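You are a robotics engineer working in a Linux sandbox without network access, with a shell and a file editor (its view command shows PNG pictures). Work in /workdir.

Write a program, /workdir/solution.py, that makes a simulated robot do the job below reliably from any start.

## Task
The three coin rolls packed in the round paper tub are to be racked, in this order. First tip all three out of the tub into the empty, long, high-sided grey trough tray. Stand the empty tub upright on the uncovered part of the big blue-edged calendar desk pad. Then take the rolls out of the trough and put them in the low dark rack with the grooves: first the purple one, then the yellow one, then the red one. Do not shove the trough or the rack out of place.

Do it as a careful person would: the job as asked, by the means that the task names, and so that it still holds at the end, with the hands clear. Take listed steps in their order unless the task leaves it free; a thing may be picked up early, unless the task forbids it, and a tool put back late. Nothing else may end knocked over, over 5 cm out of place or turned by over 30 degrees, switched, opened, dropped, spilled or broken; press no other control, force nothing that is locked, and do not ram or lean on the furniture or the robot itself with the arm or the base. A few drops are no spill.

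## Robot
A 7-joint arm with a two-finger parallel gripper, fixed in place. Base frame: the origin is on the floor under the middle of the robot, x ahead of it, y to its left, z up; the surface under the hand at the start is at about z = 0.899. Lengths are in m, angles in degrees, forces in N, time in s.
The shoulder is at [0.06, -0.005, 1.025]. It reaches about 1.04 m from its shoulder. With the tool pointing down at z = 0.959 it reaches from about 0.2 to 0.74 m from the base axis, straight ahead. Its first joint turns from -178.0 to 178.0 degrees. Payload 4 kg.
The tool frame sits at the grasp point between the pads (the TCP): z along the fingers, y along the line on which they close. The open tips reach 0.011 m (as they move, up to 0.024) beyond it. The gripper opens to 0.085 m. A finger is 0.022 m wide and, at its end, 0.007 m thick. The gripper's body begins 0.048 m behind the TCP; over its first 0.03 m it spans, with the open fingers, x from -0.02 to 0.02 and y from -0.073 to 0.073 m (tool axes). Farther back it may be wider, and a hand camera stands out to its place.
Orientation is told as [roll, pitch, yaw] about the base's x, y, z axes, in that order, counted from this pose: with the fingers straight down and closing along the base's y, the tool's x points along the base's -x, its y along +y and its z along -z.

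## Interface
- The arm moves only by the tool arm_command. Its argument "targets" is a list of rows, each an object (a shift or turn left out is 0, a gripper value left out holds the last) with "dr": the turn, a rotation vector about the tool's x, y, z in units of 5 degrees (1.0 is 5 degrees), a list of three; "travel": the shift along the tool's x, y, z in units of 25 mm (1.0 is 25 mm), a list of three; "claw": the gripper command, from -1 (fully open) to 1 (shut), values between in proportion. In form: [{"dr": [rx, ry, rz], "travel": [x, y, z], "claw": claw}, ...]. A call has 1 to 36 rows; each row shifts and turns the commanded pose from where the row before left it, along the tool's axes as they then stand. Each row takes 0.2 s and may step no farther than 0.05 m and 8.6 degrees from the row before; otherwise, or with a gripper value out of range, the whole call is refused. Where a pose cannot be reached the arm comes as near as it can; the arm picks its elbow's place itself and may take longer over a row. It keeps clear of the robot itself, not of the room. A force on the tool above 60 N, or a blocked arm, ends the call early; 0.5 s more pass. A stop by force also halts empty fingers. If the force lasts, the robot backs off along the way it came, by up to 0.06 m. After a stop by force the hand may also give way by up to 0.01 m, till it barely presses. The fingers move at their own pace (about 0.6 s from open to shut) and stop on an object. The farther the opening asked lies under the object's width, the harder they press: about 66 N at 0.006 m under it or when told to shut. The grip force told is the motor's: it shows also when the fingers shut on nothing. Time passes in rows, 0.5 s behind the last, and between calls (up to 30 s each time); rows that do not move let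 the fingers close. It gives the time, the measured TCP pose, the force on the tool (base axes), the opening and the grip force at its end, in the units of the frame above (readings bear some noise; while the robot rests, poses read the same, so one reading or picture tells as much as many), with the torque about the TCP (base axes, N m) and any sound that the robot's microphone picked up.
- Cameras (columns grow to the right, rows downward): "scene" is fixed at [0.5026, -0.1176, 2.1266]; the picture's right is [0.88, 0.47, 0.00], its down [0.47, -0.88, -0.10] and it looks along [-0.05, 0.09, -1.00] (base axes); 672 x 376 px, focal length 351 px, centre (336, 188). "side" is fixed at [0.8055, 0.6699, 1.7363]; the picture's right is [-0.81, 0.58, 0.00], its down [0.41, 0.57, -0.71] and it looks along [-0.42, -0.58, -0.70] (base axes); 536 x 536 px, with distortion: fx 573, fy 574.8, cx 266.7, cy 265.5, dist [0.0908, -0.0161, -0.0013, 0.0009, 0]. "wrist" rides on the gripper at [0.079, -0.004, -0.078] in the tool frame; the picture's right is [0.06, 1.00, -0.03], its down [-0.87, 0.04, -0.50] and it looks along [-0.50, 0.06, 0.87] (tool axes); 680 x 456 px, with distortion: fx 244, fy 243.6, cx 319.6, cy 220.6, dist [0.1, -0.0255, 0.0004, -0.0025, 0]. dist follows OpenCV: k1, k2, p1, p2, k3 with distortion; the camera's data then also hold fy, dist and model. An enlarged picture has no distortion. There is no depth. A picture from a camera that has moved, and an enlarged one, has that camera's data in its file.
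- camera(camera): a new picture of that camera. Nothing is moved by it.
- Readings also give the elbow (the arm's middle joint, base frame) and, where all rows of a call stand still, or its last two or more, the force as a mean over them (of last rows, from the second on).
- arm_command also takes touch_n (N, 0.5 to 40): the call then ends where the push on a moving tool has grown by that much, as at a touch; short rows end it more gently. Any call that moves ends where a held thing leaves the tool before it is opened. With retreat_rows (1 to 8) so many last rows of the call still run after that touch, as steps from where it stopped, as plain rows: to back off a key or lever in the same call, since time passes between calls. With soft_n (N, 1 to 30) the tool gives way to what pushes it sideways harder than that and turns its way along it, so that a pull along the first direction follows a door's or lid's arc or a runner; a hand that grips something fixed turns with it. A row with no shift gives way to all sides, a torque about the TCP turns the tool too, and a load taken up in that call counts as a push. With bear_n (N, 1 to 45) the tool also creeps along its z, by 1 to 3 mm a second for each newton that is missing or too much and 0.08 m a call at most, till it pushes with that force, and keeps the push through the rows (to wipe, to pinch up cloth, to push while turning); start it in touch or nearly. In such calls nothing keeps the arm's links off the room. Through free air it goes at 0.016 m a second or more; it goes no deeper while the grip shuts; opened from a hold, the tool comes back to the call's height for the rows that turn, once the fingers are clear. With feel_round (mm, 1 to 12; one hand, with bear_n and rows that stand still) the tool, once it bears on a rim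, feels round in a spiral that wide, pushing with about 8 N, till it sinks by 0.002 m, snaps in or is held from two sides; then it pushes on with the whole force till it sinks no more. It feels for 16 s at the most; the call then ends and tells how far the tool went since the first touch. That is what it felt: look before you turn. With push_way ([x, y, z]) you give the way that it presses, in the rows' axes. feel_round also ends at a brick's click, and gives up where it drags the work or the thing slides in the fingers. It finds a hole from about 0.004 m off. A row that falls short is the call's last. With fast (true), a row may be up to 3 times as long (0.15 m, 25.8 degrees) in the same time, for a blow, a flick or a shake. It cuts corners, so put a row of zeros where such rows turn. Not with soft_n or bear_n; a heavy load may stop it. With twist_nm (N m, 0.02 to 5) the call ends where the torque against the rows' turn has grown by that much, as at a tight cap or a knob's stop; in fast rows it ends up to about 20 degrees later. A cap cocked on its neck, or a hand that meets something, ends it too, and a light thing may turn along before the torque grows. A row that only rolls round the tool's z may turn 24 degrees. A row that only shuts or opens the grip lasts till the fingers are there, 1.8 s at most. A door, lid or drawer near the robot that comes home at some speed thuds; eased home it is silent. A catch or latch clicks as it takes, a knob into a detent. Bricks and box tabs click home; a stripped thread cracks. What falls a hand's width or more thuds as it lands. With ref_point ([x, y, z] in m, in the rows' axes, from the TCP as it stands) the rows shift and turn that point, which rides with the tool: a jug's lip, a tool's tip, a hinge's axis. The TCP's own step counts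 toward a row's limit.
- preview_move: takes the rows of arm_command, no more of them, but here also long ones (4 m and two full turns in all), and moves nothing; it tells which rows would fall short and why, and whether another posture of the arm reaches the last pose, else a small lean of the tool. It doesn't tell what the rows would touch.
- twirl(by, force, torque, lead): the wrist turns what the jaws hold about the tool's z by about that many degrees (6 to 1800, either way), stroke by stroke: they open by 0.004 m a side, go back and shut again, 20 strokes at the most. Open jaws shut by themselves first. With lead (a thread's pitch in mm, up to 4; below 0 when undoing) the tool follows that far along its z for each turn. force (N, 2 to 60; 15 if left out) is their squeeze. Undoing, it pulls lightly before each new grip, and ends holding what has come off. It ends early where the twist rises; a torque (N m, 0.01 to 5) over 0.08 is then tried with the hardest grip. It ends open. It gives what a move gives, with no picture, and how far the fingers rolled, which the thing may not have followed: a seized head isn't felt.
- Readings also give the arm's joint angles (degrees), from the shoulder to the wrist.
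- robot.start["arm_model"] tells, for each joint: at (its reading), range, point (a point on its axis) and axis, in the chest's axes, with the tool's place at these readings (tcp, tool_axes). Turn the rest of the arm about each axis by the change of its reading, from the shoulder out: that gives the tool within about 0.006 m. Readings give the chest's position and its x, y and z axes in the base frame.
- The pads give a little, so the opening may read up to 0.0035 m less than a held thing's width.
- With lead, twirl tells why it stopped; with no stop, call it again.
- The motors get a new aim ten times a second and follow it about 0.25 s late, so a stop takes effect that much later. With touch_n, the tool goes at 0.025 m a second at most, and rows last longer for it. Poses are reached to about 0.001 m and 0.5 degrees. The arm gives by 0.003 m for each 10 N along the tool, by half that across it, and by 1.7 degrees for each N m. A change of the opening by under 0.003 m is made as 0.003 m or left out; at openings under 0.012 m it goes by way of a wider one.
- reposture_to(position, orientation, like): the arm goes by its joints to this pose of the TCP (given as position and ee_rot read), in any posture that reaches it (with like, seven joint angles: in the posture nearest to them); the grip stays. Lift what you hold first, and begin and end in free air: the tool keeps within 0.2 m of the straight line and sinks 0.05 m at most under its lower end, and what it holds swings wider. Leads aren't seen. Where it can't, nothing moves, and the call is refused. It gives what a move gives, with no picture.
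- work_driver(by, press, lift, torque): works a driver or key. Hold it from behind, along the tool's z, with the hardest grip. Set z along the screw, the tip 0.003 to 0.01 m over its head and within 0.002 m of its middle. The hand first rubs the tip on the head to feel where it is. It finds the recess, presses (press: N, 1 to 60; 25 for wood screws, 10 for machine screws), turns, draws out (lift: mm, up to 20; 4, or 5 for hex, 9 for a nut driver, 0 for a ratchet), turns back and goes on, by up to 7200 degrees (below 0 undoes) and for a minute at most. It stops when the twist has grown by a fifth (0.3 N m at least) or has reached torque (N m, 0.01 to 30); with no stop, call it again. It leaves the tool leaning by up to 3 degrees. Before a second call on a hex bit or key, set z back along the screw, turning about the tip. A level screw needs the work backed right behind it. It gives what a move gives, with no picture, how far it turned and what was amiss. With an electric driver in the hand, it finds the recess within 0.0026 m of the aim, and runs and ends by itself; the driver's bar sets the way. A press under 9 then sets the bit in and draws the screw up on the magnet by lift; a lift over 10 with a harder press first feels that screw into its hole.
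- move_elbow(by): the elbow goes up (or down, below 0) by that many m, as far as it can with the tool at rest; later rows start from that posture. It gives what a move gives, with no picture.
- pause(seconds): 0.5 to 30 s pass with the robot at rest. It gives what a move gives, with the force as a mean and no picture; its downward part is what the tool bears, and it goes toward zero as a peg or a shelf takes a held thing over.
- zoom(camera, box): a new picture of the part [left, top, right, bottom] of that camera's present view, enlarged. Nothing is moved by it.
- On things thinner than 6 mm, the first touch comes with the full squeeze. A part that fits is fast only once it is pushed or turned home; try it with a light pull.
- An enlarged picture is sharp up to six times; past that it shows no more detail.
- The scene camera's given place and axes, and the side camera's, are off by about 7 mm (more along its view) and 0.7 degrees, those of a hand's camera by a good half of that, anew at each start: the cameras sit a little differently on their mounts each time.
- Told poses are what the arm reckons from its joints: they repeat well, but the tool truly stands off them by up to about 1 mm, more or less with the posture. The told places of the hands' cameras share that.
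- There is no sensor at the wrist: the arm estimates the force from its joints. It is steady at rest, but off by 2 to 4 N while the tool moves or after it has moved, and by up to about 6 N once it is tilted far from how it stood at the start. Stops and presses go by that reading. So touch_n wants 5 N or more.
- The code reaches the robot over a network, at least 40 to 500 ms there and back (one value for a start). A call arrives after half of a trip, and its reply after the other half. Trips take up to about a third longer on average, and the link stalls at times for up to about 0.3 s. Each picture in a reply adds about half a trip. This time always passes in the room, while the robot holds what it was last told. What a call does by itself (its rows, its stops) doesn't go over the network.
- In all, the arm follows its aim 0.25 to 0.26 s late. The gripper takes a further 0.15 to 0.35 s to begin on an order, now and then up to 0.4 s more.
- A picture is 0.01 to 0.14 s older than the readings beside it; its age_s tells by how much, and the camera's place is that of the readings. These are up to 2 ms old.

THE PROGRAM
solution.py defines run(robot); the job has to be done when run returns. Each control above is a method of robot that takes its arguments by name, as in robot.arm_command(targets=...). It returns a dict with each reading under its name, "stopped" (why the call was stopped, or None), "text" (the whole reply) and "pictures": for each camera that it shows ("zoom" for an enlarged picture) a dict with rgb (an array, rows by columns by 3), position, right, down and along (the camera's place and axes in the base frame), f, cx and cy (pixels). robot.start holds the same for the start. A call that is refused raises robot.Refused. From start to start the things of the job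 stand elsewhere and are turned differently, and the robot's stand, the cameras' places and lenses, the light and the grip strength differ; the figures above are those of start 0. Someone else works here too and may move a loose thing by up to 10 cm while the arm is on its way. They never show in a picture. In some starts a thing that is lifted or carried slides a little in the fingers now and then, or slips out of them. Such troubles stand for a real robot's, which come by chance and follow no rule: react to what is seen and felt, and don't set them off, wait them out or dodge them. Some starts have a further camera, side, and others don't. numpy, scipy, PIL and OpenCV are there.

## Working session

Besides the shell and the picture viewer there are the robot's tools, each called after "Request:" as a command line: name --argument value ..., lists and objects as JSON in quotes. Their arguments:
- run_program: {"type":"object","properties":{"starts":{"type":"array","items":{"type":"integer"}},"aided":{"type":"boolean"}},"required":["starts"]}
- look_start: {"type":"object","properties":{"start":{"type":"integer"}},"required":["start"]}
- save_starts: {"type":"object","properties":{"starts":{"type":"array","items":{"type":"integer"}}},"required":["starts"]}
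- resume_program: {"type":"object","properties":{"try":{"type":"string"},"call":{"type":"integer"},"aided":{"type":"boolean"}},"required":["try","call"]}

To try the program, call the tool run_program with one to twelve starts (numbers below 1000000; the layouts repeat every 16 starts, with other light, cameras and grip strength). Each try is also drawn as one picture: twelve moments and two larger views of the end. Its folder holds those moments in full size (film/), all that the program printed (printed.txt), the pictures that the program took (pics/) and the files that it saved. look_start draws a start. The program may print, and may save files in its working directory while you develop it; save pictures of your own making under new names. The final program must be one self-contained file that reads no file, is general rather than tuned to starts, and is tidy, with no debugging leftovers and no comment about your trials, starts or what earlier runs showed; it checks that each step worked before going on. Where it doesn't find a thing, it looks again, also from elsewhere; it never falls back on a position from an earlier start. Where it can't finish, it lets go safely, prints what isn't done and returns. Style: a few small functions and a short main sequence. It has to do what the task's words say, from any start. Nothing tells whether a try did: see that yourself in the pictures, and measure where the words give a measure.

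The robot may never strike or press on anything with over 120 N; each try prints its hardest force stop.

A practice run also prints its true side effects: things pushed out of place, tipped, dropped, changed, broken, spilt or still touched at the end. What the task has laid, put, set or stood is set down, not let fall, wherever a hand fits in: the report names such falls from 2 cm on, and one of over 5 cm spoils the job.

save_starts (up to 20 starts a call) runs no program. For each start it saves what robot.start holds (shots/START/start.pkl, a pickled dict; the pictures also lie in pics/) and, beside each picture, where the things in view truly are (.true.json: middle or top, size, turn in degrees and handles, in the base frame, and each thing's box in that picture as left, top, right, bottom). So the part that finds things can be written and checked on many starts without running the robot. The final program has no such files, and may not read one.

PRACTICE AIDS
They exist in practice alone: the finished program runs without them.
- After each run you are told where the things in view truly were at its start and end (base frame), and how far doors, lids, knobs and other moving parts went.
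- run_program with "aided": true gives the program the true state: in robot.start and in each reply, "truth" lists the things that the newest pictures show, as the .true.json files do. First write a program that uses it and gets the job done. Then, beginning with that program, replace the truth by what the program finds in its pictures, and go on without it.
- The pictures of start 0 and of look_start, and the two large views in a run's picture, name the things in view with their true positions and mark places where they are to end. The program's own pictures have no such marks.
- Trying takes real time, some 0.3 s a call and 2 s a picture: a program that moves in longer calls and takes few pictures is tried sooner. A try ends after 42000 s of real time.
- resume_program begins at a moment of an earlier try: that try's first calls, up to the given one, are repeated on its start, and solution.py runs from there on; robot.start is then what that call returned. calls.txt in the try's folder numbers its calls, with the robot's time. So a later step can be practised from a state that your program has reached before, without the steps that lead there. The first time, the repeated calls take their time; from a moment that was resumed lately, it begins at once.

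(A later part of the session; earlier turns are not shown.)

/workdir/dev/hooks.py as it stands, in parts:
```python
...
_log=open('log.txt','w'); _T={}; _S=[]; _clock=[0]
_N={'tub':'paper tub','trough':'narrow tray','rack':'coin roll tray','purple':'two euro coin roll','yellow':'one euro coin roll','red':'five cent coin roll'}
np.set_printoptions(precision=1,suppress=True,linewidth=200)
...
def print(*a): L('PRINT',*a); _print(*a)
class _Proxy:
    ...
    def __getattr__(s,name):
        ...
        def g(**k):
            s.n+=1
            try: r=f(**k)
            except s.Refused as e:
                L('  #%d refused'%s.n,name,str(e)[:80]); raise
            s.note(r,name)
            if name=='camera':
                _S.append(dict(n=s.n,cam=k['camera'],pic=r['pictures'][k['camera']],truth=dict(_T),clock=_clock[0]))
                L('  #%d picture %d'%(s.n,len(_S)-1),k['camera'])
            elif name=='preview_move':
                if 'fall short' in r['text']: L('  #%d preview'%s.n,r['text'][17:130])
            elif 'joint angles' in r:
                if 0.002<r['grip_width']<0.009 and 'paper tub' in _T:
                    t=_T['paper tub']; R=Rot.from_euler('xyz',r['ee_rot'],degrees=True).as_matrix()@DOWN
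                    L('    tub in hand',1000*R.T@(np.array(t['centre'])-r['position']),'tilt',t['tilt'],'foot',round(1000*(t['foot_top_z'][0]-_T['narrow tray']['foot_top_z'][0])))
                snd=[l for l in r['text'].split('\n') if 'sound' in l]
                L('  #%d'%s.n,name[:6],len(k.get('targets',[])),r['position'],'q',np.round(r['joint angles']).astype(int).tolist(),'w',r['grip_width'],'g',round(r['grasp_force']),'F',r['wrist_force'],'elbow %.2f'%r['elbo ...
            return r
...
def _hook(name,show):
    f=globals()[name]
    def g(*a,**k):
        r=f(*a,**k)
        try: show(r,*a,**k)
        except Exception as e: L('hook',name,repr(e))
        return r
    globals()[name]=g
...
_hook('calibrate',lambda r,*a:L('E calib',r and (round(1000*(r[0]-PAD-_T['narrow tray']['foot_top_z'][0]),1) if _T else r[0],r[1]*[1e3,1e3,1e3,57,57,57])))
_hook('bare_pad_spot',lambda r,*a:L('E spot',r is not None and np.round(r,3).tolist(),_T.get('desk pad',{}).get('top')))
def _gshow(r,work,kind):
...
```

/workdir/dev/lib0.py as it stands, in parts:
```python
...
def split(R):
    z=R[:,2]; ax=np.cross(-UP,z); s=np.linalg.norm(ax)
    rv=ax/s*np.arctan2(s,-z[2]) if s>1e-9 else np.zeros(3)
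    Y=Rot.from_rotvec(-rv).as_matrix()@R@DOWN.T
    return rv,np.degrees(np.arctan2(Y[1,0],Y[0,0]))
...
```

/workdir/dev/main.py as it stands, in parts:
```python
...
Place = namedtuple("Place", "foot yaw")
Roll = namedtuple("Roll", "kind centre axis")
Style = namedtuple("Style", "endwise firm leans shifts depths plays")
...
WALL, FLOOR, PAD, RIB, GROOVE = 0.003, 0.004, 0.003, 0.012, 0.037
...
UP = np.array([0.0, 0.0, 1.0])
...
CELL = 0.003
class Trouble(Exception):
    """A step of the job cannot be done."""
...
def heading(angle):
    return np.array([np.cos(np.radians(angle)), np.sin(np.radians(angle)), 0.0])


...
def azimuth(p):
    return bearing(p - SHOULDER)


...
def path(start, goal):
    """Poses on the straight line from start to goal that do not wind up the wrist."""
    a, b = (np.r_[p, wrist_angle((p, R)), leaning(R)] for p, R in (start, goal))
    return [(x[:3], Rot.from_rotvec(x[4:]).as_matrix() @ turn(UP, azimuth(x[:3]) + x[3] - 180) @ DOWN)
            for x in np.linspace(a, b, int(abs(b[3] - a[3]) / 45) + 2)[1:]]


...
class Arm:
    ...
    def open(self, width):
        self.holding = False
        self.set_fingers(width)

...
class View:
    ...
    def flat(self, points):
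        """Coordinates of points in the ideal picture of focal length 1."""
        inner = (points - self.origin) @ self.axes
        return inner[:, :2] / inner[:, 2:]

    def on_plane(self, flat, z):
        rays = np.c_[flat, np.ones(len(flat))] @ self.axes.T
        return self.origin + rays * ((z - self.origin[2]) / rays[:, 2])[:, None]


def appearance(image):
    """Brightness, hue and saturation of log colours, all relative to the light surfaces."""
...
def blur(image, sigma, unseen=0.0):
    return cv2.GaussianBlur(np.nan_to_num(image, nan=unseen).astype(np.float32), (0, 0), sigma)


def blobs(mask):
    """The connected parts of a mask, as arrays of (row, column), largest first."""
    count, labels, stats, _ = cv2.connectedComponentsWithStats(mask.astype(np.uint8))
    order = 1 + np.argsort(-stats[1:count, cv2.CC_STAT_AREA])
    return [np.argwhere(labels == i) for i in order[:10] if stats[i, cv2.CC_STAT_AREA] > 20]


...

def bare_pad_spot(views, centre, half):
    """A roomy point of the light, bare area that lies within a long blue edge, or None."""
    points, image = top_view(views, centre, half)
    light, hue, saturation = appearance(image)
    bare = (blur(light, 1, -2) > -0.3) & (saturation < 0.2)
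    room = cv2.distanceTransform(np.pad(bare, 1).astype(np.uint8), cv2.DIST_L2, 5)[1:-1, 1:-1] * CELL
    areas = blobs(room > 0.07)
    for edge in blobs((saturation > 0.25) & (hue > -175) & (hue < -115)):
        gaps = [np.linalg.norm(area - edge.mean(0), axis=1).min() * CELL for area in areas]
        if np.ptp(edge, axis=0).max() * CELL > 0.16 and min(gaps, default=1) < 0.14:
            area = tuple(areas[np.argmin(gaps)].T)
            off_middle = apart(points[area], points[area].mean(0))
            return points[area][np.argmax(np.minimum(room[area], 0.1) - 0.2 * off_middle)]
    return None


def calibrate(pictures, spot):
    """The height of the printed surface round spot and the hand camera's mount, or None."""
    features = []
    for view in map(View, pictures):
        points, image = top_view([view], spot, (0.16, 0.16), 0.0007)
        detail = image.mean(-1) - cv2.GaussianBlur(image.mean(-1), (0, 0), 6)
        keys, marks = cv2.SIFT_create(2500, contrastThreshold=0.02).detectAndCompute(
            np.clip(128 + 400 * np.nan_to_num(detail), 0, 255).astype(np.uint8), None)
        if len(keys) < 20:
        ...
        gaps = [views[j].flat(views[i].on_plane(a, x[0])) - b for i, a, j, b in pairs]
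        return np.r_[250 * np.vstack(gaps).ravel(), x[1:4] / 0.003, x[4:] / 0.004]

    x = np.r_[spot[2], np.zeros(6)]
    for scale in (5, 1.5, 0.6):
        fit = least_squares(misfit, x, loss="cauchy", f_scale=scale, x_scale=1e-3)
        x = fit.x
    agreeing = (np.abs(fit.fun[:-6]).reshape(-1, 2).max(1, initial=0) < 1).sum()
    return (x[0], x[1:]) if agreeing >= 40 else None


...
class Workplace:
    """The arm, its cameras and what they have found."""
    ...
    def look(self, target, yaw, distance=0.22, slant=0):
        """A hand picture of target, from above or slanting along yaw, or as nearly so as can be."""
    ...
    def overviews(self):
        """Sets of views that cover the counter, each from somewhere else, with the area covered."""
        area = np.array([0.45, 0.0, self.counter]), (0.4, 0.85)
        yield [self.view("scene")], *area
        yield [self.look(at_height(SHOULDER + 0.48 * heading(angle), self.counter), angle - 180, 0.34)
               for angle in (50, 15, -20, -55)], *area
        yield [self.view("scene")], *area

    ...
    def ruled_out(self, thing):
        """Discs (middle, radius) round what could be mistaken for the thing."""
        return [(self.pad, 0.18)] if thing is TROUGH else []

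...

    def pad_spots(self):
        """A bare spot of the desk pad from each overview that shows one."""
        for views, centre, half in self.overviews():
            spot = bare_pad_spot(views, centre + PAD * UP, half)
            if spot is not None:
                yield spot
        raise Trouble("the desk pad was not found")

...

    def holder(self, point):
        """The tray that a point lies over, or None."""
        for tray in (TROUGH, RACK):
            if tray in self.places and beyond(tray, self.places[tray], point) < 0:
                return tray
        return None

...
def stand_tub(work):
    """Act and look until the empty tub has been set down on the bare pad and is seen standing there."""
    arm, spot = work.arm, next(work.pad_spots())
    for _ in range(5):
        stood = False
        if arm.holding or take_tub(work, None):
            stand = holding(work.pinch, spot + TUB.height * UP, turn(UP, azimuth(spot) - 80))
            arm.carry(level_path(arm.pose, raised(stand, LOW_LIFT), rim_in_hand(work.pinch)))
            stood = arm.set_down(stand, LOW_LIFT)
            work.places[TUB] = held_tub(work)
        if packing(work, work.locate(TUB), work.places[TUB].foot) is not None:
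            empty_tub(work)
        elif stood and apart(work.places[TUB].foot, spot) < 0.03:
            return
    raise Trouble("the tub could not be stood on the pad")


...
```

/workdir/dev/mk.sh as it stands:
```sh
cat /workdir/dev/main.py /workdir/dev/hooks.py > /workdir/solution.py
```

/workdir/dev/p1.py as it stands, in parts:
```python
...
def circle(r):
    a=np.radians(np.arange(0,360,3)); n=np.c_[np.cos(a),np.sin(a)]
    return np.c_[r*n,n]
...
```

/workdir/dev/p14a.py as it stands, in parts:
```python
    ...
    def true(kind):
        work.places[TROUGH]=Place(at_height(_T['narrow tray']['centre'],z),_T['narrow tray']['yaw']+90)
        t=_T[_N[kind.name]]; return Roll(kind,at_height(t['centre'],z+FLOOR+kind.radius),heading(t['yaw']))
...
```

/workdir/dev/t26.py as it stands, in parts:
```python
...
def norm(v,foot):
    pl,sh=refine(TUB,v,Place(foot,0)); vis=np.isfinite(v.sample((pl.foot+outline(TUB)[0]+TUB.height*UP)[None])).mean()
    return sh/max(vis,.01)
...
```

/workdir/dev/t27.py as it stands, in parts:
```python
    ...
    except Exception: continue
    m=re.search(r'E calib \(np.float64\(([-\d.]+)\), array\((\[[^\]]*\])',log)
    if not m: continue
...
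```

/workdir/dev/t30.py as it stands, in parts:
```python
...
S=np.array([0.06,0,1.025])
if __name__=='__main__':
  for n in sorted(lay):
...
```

View /tmp/m.png

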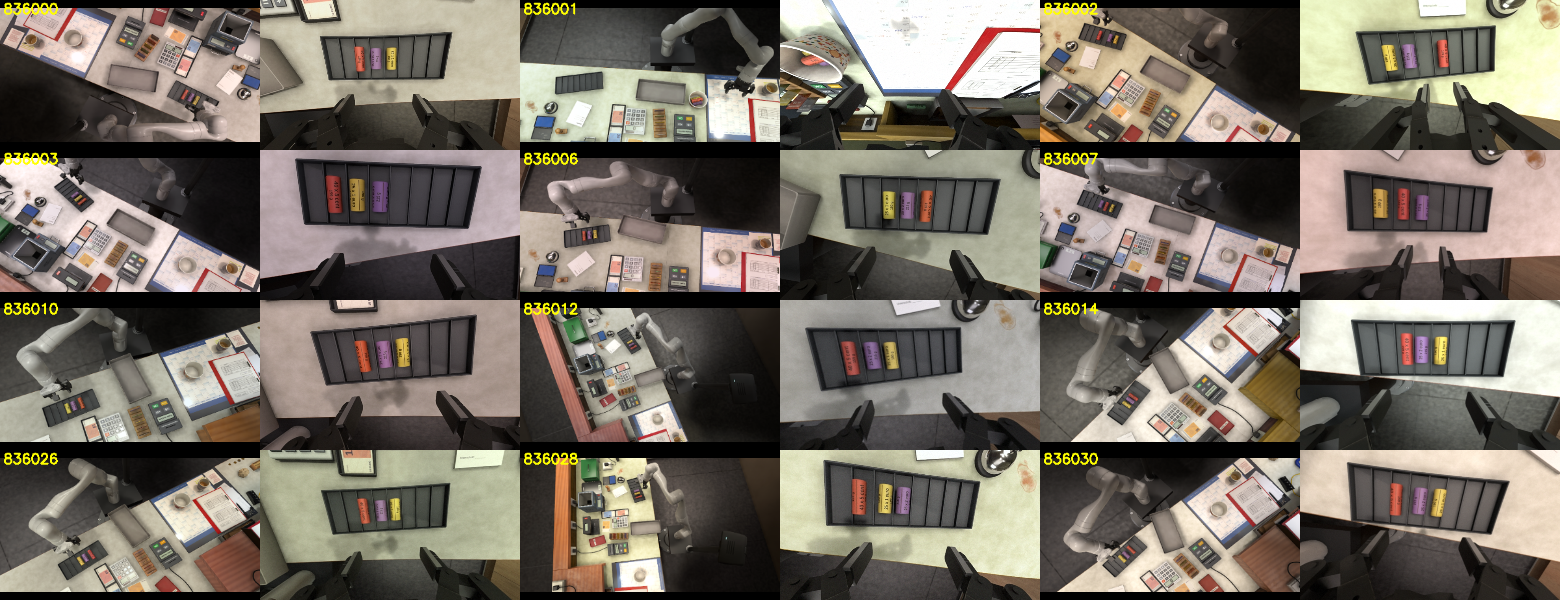

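View /tmp/n.png

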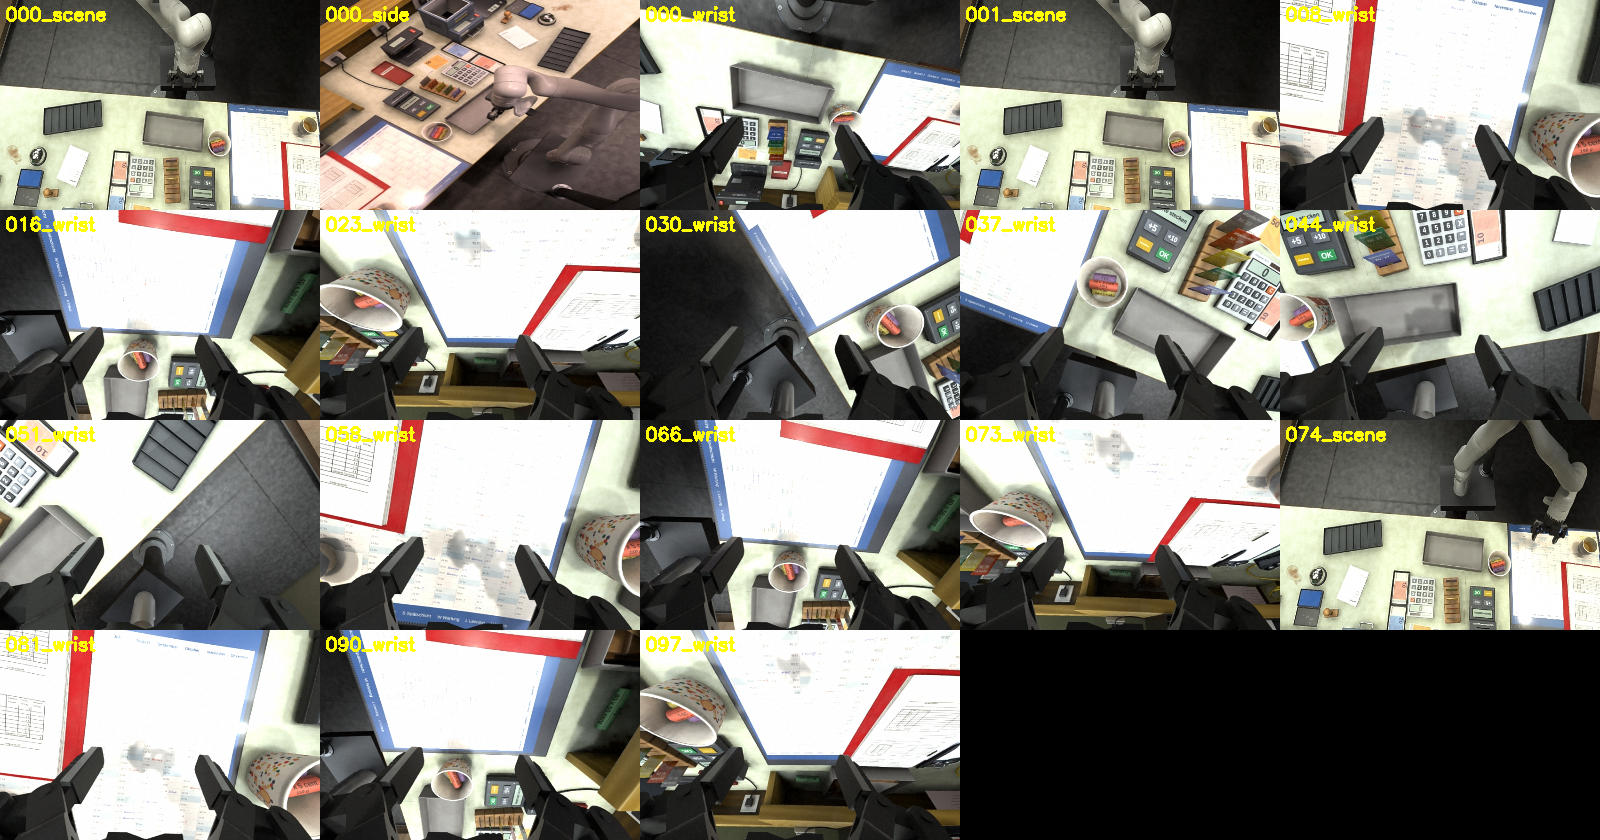

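```bash
cd /workdir && ls dev; cat runs/072_start836001/pics/008_wrist.json; cat > dev/expo.py <<'E'
import glob,cv2,numpy as np
r={}
for f in glob.glob('/workdir/shots/*/pics/*wrist.png')+glob.glob('/workdir/runs/*/pics/000_wrist.png'):
    s=f.split('/')[3].split('start')[-1]
    if not s.isdigit(): continue
    a=cv2.imread(f); r[int(s)]=((a.min(-1)>=250).mean(),(a.max(-1)>=250).mean(),np.percentile(a.mean(-1),90))
o=sorted(r,key=lambda s:-r[s][2])
print(len(o)); print([(s,round(r[s][0],2),int(r[s][2])) for s in o[:16]]); print([(s,int(r[s][2])) for s in o[-8:]])
E
python dev/expo.py | sed 's/np.float64//g'
```

```text
common.py
e1.py
e2.py
e3.py
e4.py
e5.py
e6.py
e7.py
ends.py
geo.py
hooks.py
lib0.py
m1.py
main.py
main_v1.py
main_v10.py
main_v11.py
main_v12.py
main_v13.py
main_v14.py
main_v15.py
main_v2.py
main_v3.py
main_v4.py
main_v5.py
main_v6.py
main_v7.py
main_v8.py
main_v9.py
mk.sh
mont.py
ortho.py
p1.py
p10.py
p11.py
p12.py
p13.py
p14.py
p14a.py
p15.py
p16.py
p17.py
p18.py
p19.py
p2.py
p20.py
p21.py
p22.py
p23.py
p3.py
p4.py
p5.py
p6.py
p7.py
p8.py
p9.py
plan.py
pm.py
qs.py
sm.py
sum.sh
t1.py
t10.py
t11.py
t12.py
t13.py
t14.py
t15.py
t16.py
t17.py
t18.py
t19.py
t2.py
t20.py
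t21.py
t22.py
t23.py
t24.py
t25.py
t26.py
t27.py
t28.py
t29.py
t3.py
t30.py
t31.py
t4.py
t5.py
t6.py
t7.py
t8.py
t9.py
{"position": [0.596, 0.3697, 1.1022], "right": [0.0819, -0.9955, 0.047], "down": [-0.9882, -0.0751, 0.1335], "along": [-0.1293, -0.0574, -0.99], "f": 243.3, "cx": 337.0, "cy": 232.3, "fy": 243.0, "dist": [0.0567, -0.0185, 0.0004, -0.0011, 0], "model": "radial", "age_s": 0.02}192
[(836014, (0.2), 255), (836001, (0.14), 253), (109, (0.08), 251), (836030, (0.05), 249), (236, (0.06), 249), (127, (0.05), 249), (52, (0.05), 249), (123, (0.04), 246), (480011, (0.03), 246), (102, (0.02), 244), (836028, (0.05), 244), (90009, (0.0), 244), (85, (0.01), 241), (67, (0.01), 240), (310012, (0.01), 240), (48, (0.05), 239)]
[(51, 172), (90013, 169), (720010, 167), (50006, 166), (116, 165), (836010, 164), (310015, 162), (208, 149)]
```

```bash
cd /workdir && cat > dev/t40.py <<'E'
import glob,cv2,json,sys,numpy as np,re,pickle,os
from multiprocessing import Pool
src=open('/workdir/dev/'+(sys.argv[1] if len(sys.argv)>1 else 'main.py')).read().replace("return (x[0], x[1:]) if agreeing >= 40 else None","return x[0],x[1:],agreeing,[len(p[1]) for p in pairs]")
M={}; exec(src,M); cv2.setNumThreads(1)
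def load(f):
    p=json.load(open(f[:-4]+'.json')); p['rgb']=cv2.imread(f)[...,::-1].copy(); return p
padz={}
for s in range(16):
    for f in glob.glob(f'/workdir/shots/{s}/pics/*.true.json'):
        t=json.load(open(f)); t=t if isinstance(t,list) else t.get('things',t)
        for o in t:
            if o['name']=='narrow tray': padz[s]=o['foot_top_z'][0]+0.003
def job(d):
    s=int(d.split('start')[-1]); fs=sorted(glob.glob(d+'/pics/*wrist.png'))[1:4]
    ps=[load(f) for f in fs]; r=M['View'](ps[1]); 
    spot=M['bare_pad_spot']([M['View'](load(d+'/pics/001_scene.png'),on_hand=False)],np.array([.45,0,.903]),(.4,.85))
    if spot is None: return s,None
    r=M['calibrate'](ps,spot)
    return s,r and (round(1000*(r[0]-padz[s%16]),1),np.round(r[1]*[1e3,1e3,1e3,57,57,57],1).tolist(),int(r[2]),r[3],round(float((ps[0]['rgb'].min(-1)>=250).mean()),2))
if __name__=='__main__':
    ds={d.split('start')[-1]:d for d in sorted(glob.glob('/workdir/runs/0[4-7]*')) if os.path.exists(d+'/pics/001_scene.png') and d.split('start')[-1].isdigit() and len(glob.glob(d+'/pics/*wrist.png'))>6}
    with Pool(os.cpu_count()) as p: R=p.map(job,list(ds.values()))
    R.sort(key=lambda r:r[1][2] if r[1] else -1)
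    print(len(R))
    for r in R[:22]: print(*r)
    e=np.array([r[1][0] for r in R if r[1] and r[1][2]>=40]); print(e.mean(),e.std(),e.min(),e.max()); print(np.std([r[1][1] for r in R if r[1] and r[1][2]>=40],axis=0))
E
nproc; time python dev/t40.py | sed 's/np.float64//g'
```

```text
2
108
836001 ((3.8), [0.4, 2.4, 7.6, -0.0, 0.1, 0.0], 8, [27, 30, 44], 0.35)
480005 ((-0.5), [-4.5, 1.8, 3.5, 0.1, -0.0, -0.6], 43, [21, 45, 47], 0.2)
836028 ((0.7), [-2.1, -0.2, 2.7, -0.2, 0.1, 0.0], 90, [63, 87, 120], 0.11)
236 ((1.1), [-4.0, -0.0, 7.3, 0.3, 0.1, 0.2], 98, [65, 76, 151], 0.12)
480012 ((-0.3), [-0.7, 2.4, -10.3, 0.3, -0.1, -0.4], 104, [68, 50, 110], 0.0)
220 ((1.4), [-1.2, 2.0, 2.2, 0.5, -0.0, 0.3], 108, [116, 47, 67], 0.0)
655010 ((0.1), [-0.1, -0.4, -1.1, -0.1, -0.1, -0.1], 118, [97, 103, 119], 0.02)
480014 ((2.3), [-1.9, -4.2, 0.1, 0.3, 0.1, 0.0], 132, [87, 68, 138], 0.01)
310002 ((0.4), [0.5, -2.1, -4.5, -0.3, 0.3, 0.0], 134, [99, 73, 94], 0.0)
310012 ((0.7), [-2.2, -3.7, 4.5, -0.0, -0.1, 0.1], 142, [86, 103, 112], 0.01)
836014 ((2.8), [-3.0, 4.1, 0.1, -0.1, 0.1, 0.2], 167, [74, 87, 97], 0.08)
204 ((-0.1), [2.0, -0.4, 6.0, 0.2, -0.4, 0.7], 169, [94, 102, 171], 0.11)
60 ((-0.0), [-1.3, -0.9, -4.3, -0.7, 0.3, 0.1], 169, [130, 81, 159], 0.03)
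310007 ((0.5), [3.5, 0.1, 5.6, 0.1, -0.1, 0.1], 183, [106, 77, 187], 0.02)
480011 ((0.5), [-3.5, -1.0, -1.6, 0.0, 0.8, -0.6], 191, [93, 69, 174], 0.2)
720006 ((0.9), [-0.2, 0.4, 0.3, 0.0, -0.2, -0.1], 206, [117, 103, 169], 0.0)
836000 ((0.4), [3.2, 1.4, -9.9, 0.1, 0.1, -0.0], 211, [127, 104, 177], 0.02)
90009 ((1.3), [-3.5, 1.1, -1.0, -0.7, 0.0, 0.4], 216, [130, 88, 219], 0.01)
836030 ((0.9), [-3.4, 3.4, 7.3, -0.2, 0.1, -0.0], 216, [103, 80, 148], 0.03)
50005 ((1.8), [0.5, 2.0, -0.0, 0.1, 0.1, 0.1], 221, [117, 105, 177], 0.0)
150 ((0.9), [-0.7, -3.1, -0.6, -0.4, 0.2, 0.1], 227, [114, 73, 167], 0.0)
70014 ((2.3), [-2.6, 4.7, -1.4, -0.3, -0.0, 0.0], 227, [109, 90, 183], 0.0)
0.39158878504672895 0.8383474504790316 -1.7 2.8
[2.47591631 2.28004479 4.81328609 0.30208464 0.25738121 0.36081061]
real	0m36.410s
user	1m4.538s
sys	0m4.444s
```

```bash
cd /workdir && cat > dev/t41.py <<'E'
# cache SIFT pairs (wide area) for original and artificially washed-out survey pictures
import sys; sys.argv=sys.argv[:1]
exec(open('/workdir/dev/t40.py').read().split('def job')[0])
import itertools
View,top_view,apart=M['View'],M['top_view'],M['apart']
def pairs_of(pictures,spot,half,n):
    features=[]
    for view in map(View,pictures):
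        points,image=top_view([view],spot,(half,half),0.0007)
        detail=image.mean(-1)-cv2.GaussianBlur(image.mean(-1),(0,0),6)
        keys,marks=cv2.SIFT_create(n,contrastThreshold=0.02).detectAndCompute(np.clip(128+400*np.nan_to_num(detail),0,255).astype(np.uint8),None)
        where=points[0,0]+0.0007*np.array([(k.pt[1],k.pt[0],0) for k in keys])
        features.append((where,marks,view.flat(where)))
    pairs=[]
    for (i,a),(j,b) in itertools.combinations(enumerate(features),2):
        near=(apart(a[0][:,None],b[0])<0.035).astype(np.uint8)
        m=[m[0] for m in cv2.BFMatcher().knnMatch(a[1],b[1],2,mask=near) if len(m)==2 and m[0].distance<0.7*m[1].distance]
        pairs.append((i,a[2][[k.queryIdx for k in m]],j,b[2][[k.trainIdx for k in m]]))
    return pairs
if __name__=='__main__':
    d='/workdir/runs/072_start836001'
    spot=M['bare_pad_spot']([View(load(d+'/pics/001_scene.png'),on_hand=False)],np.array([.45,0,.903]),(.4,.85))
    ps=[load(d+f'/pics/{n:03d}_wrist.png') for n in (8,16,23)]
    P=pairs_of(ps,spot,0.28,4000); ims=[]
    for k,p in enumerate(ps):
        pts,im=top_view([View(p)],spot,(.28,.28),0.0007); im=np.clip(np.nan_to_num(np.exp(im)-12),0,255).astype(np.uint8)[...,::-1].copy()
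        for i,a,j,b in P:
            for q,f in ((i,a),(j,b)):
                if q==k:
                    for w in (View(p).on_plane(f,spot[2])-pts[0,0])/0.0007: cv2.circle(im,(int(w[1]),int(w[0])),4,(0,200,0) if i+j==1 else (255,0,255) if i+j==2 else (0,128,255),1)
        ims.append(cv2.resize(im,(560,560),interpolation=cv2.INTER_AREA))
    cv2.imwrite('/tmp/n.png',np.hstack(ims)); print(spot,[len(p[1]) for p in P])
E
python dev/t41.py
```

```text
[0.572 0.341 0.903] [35, 42, 81]
```

View /tmp/n.png

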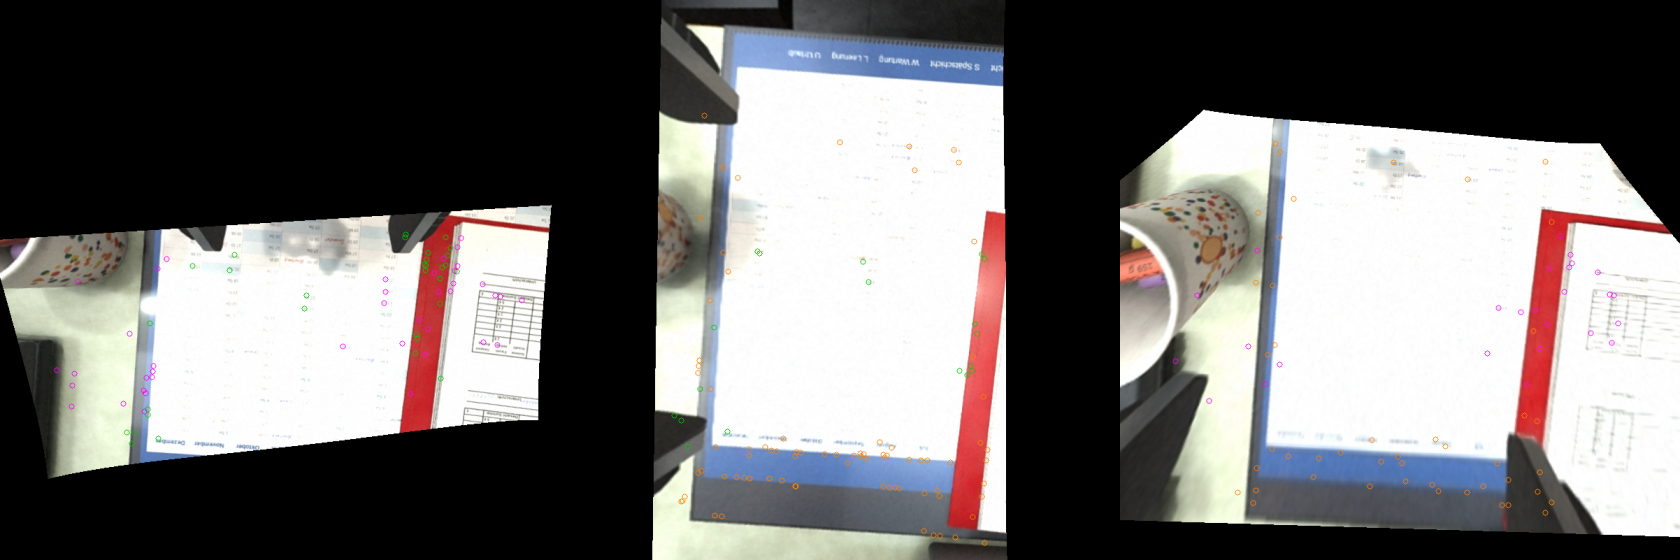

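```bash
cd /workdir && python - <<'E'
s=open('dev/main.py').read()
old=s[s.index('def bare_pad_spot'):s.index('def calibrate')]
new='''def find_pad(views, centre, half):
    """A roomy point of the bare area within a long blue edge, and one of the edge's broad band; or None."""
    points, image = top_view(views, centre, half)
    light, hue, saturation = appearance(image)
    bare, blue = (blur(light, 1, -2) > -0.3) & (saturation < 0.2), (saturation > 0.25) & (hue > -175) & (hue < -115)
    room = cv2.distanceTransform(np.pad(bare, 1).astype(np.uint8), cv2.DIST_L2, 5)[1:-1, 1:-1] * CELL
    areas = blobs(room > 0.07)
    for edge in blobs(blue):
        gaps = [np.linalg.norm(area - edge.mean(0), axis=1).min() * CELL for area in areas]
        if np.ptp(edge, axis=0).max() * CELL > 0.16 and min(gaps, default=1) < 0.14:
            area = tuple(areas[np.argmin(gaps)].T)
            off_middle = apart(points[area], points[area].mean(0))
            spot = points[area][np.argmax(np.minimum(room[area], 0.1) - 0.2 * off_middle)]
            return Pad(spot, points[blue][np.argmax((blur(blue, 8) - apart(points, spot))[blue])])
    return None


'''
s=s.replace(old,new)
s=s.replace('Roll = namedtuple(','Pad = namedtuple("Pad", "bare band")\nRoll = namedtuple(')
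old=s[s.index('    def pad_spots'):s.index('    def holder')]
new='''    def pads(self):
        """The desk pad as each overview shows it, if it does."""
        for views, centre, half in self.overviews():
            pad = find_pad(views, centre + PAD * UP, half)
            if pad:
                yield pad
        raise Trouble("the desk pad and its print could not be made out")

    def survey(self):
        """Take the counter's height and the hand camera's mount from the pad's calendar or its lettered band."""
        looks = ((-215, 0.05, 0.2, -5), (-130, 0, 0.31, 12), (-45, -0.03, 0.25, 38))
        for pad in self.pads():
            for spot in pad:
                outward = azimuth(spot)
                result = calibrate([self.look(spot + shift * heading(outward), outward + side, distance, slant).picture
                                    for side, shift, distance, slant in looks], spot)
                if result:
                    self.counter, self.mount, self.pad = result[0] - PAD, result[1], pad
                    return

'''
s=s.replace(old,new)
s=s.replace('[(self.pad, 0.18)]','[(self.pad.bare, 0.18)]').replace('next(work.pad_spots())','next(work.pads()).bare')
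open('dev/main.py','w').write(s)
h=open('dev/hooks.py').read()
h=h.replace("_hook('bare_pad_spot'","_hook('find_pad'")
open('dev/hooks.py','w').write(h)
E
cat > dev/t42.py <<'E'
import glob,json,cv2,numpy as np,pickle
M={}; exec(open('/workdir/dev/main.py').read(),M)
R=[]
for d in glob.glob('/workdir/shots/*'):
    st=pickle.load(open(d+'/start.pkl','rb'))
    t=json.load(open(d+'/pics/000_scene.true.json')); t=t if isinstance(t,list) else t.get('things',t)
    pad=[o for o in t if o['name']=='desk pad' and 'top' in o]
    p=M['find_pad']([M['View'](st['pictures']['scene'],on_hand=False)],np.array([.45,0,.903]),(.4,.85))
    if not p or not pad: print(d,p is None); continue
    pl=M['Place'](np.array(pad[0]['top']),pad[0]['yaw']+90)
    R.append(np.r_[int(d.split('/')[-1]),1000*M['local'](p.bare,pl)[:2],1000*M['local'](p.band,pl)[:2]])
R=np.array(R); np.set_printoptions(precision=0,suppress=True,linewidth=200)
print(len(R)); print(np.percentile(R[:,1:],[0,3,10,50,90,97,100],axis=0))
E
python dev/t42.py
```

```text
56
[[ -38.  -14. -197.  -80.]
 [ -26.   -7. -191.  -68.]
 [  -3.    2. -188.  -49.]
 [  14.   12. -170.    4.]
 [  36.   26.  231.   49.]
 [  62.   33.  235.   65.]
 [ 110.   36.  242.  123.]]
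```

```bash
cd /workdir && python - <<'E'
s=open('dev/main.py').read()
s=s.replace('''            return Pad(spot, points[blue][np.argmax((blur(blue, 8) - apart(points, spot))[blue])])
''','''            broad_and_near = blur(blue, 8) - apart(points, spot - 0.1 * heading(0))
            return Pad(spot, points[blue][broad_and_near[blue].argmax()])
''')
open('dev/main.py','w').write(s)
E
python dev/t42.py
cat > dev/p24.py <<'E'


def _run(robot):
    work=Workplace(robot); pad=next(work.pads()); out=[]
    looks = ((-215, 0.05, 0.2, -5), (-130, 0, 0.31, 12), (-45, -0.03, 0.25, 38))
    for spot in pad:
        outward = azimuth(spot)
        ps=[work.look(spot + shift * heading(outward), outward + side, distance, slant).picture for side, shift, distance, slant in looks]
        calibrate(ps,spot); out.append((spot,ps))
    _pk.dump((out,_T['narrow tray']['foot_top_z'][0]),open('cal.pkl','wb'))
E
cat dev/main.py dev/hooks.py dev/p24.py > solution.py
```

```text
56
[[ -38.  -14. -200.  -74.]
 [ -26.   -7. -195.  -71.]
 [  -3.    2. -190.  -60.]
 [  14.   12. -179.    4.]
 [  36.   26. -162.   61.]
 [  62.   33.  210.  130.]
 [ 110.   36.  243.  145.]]
```

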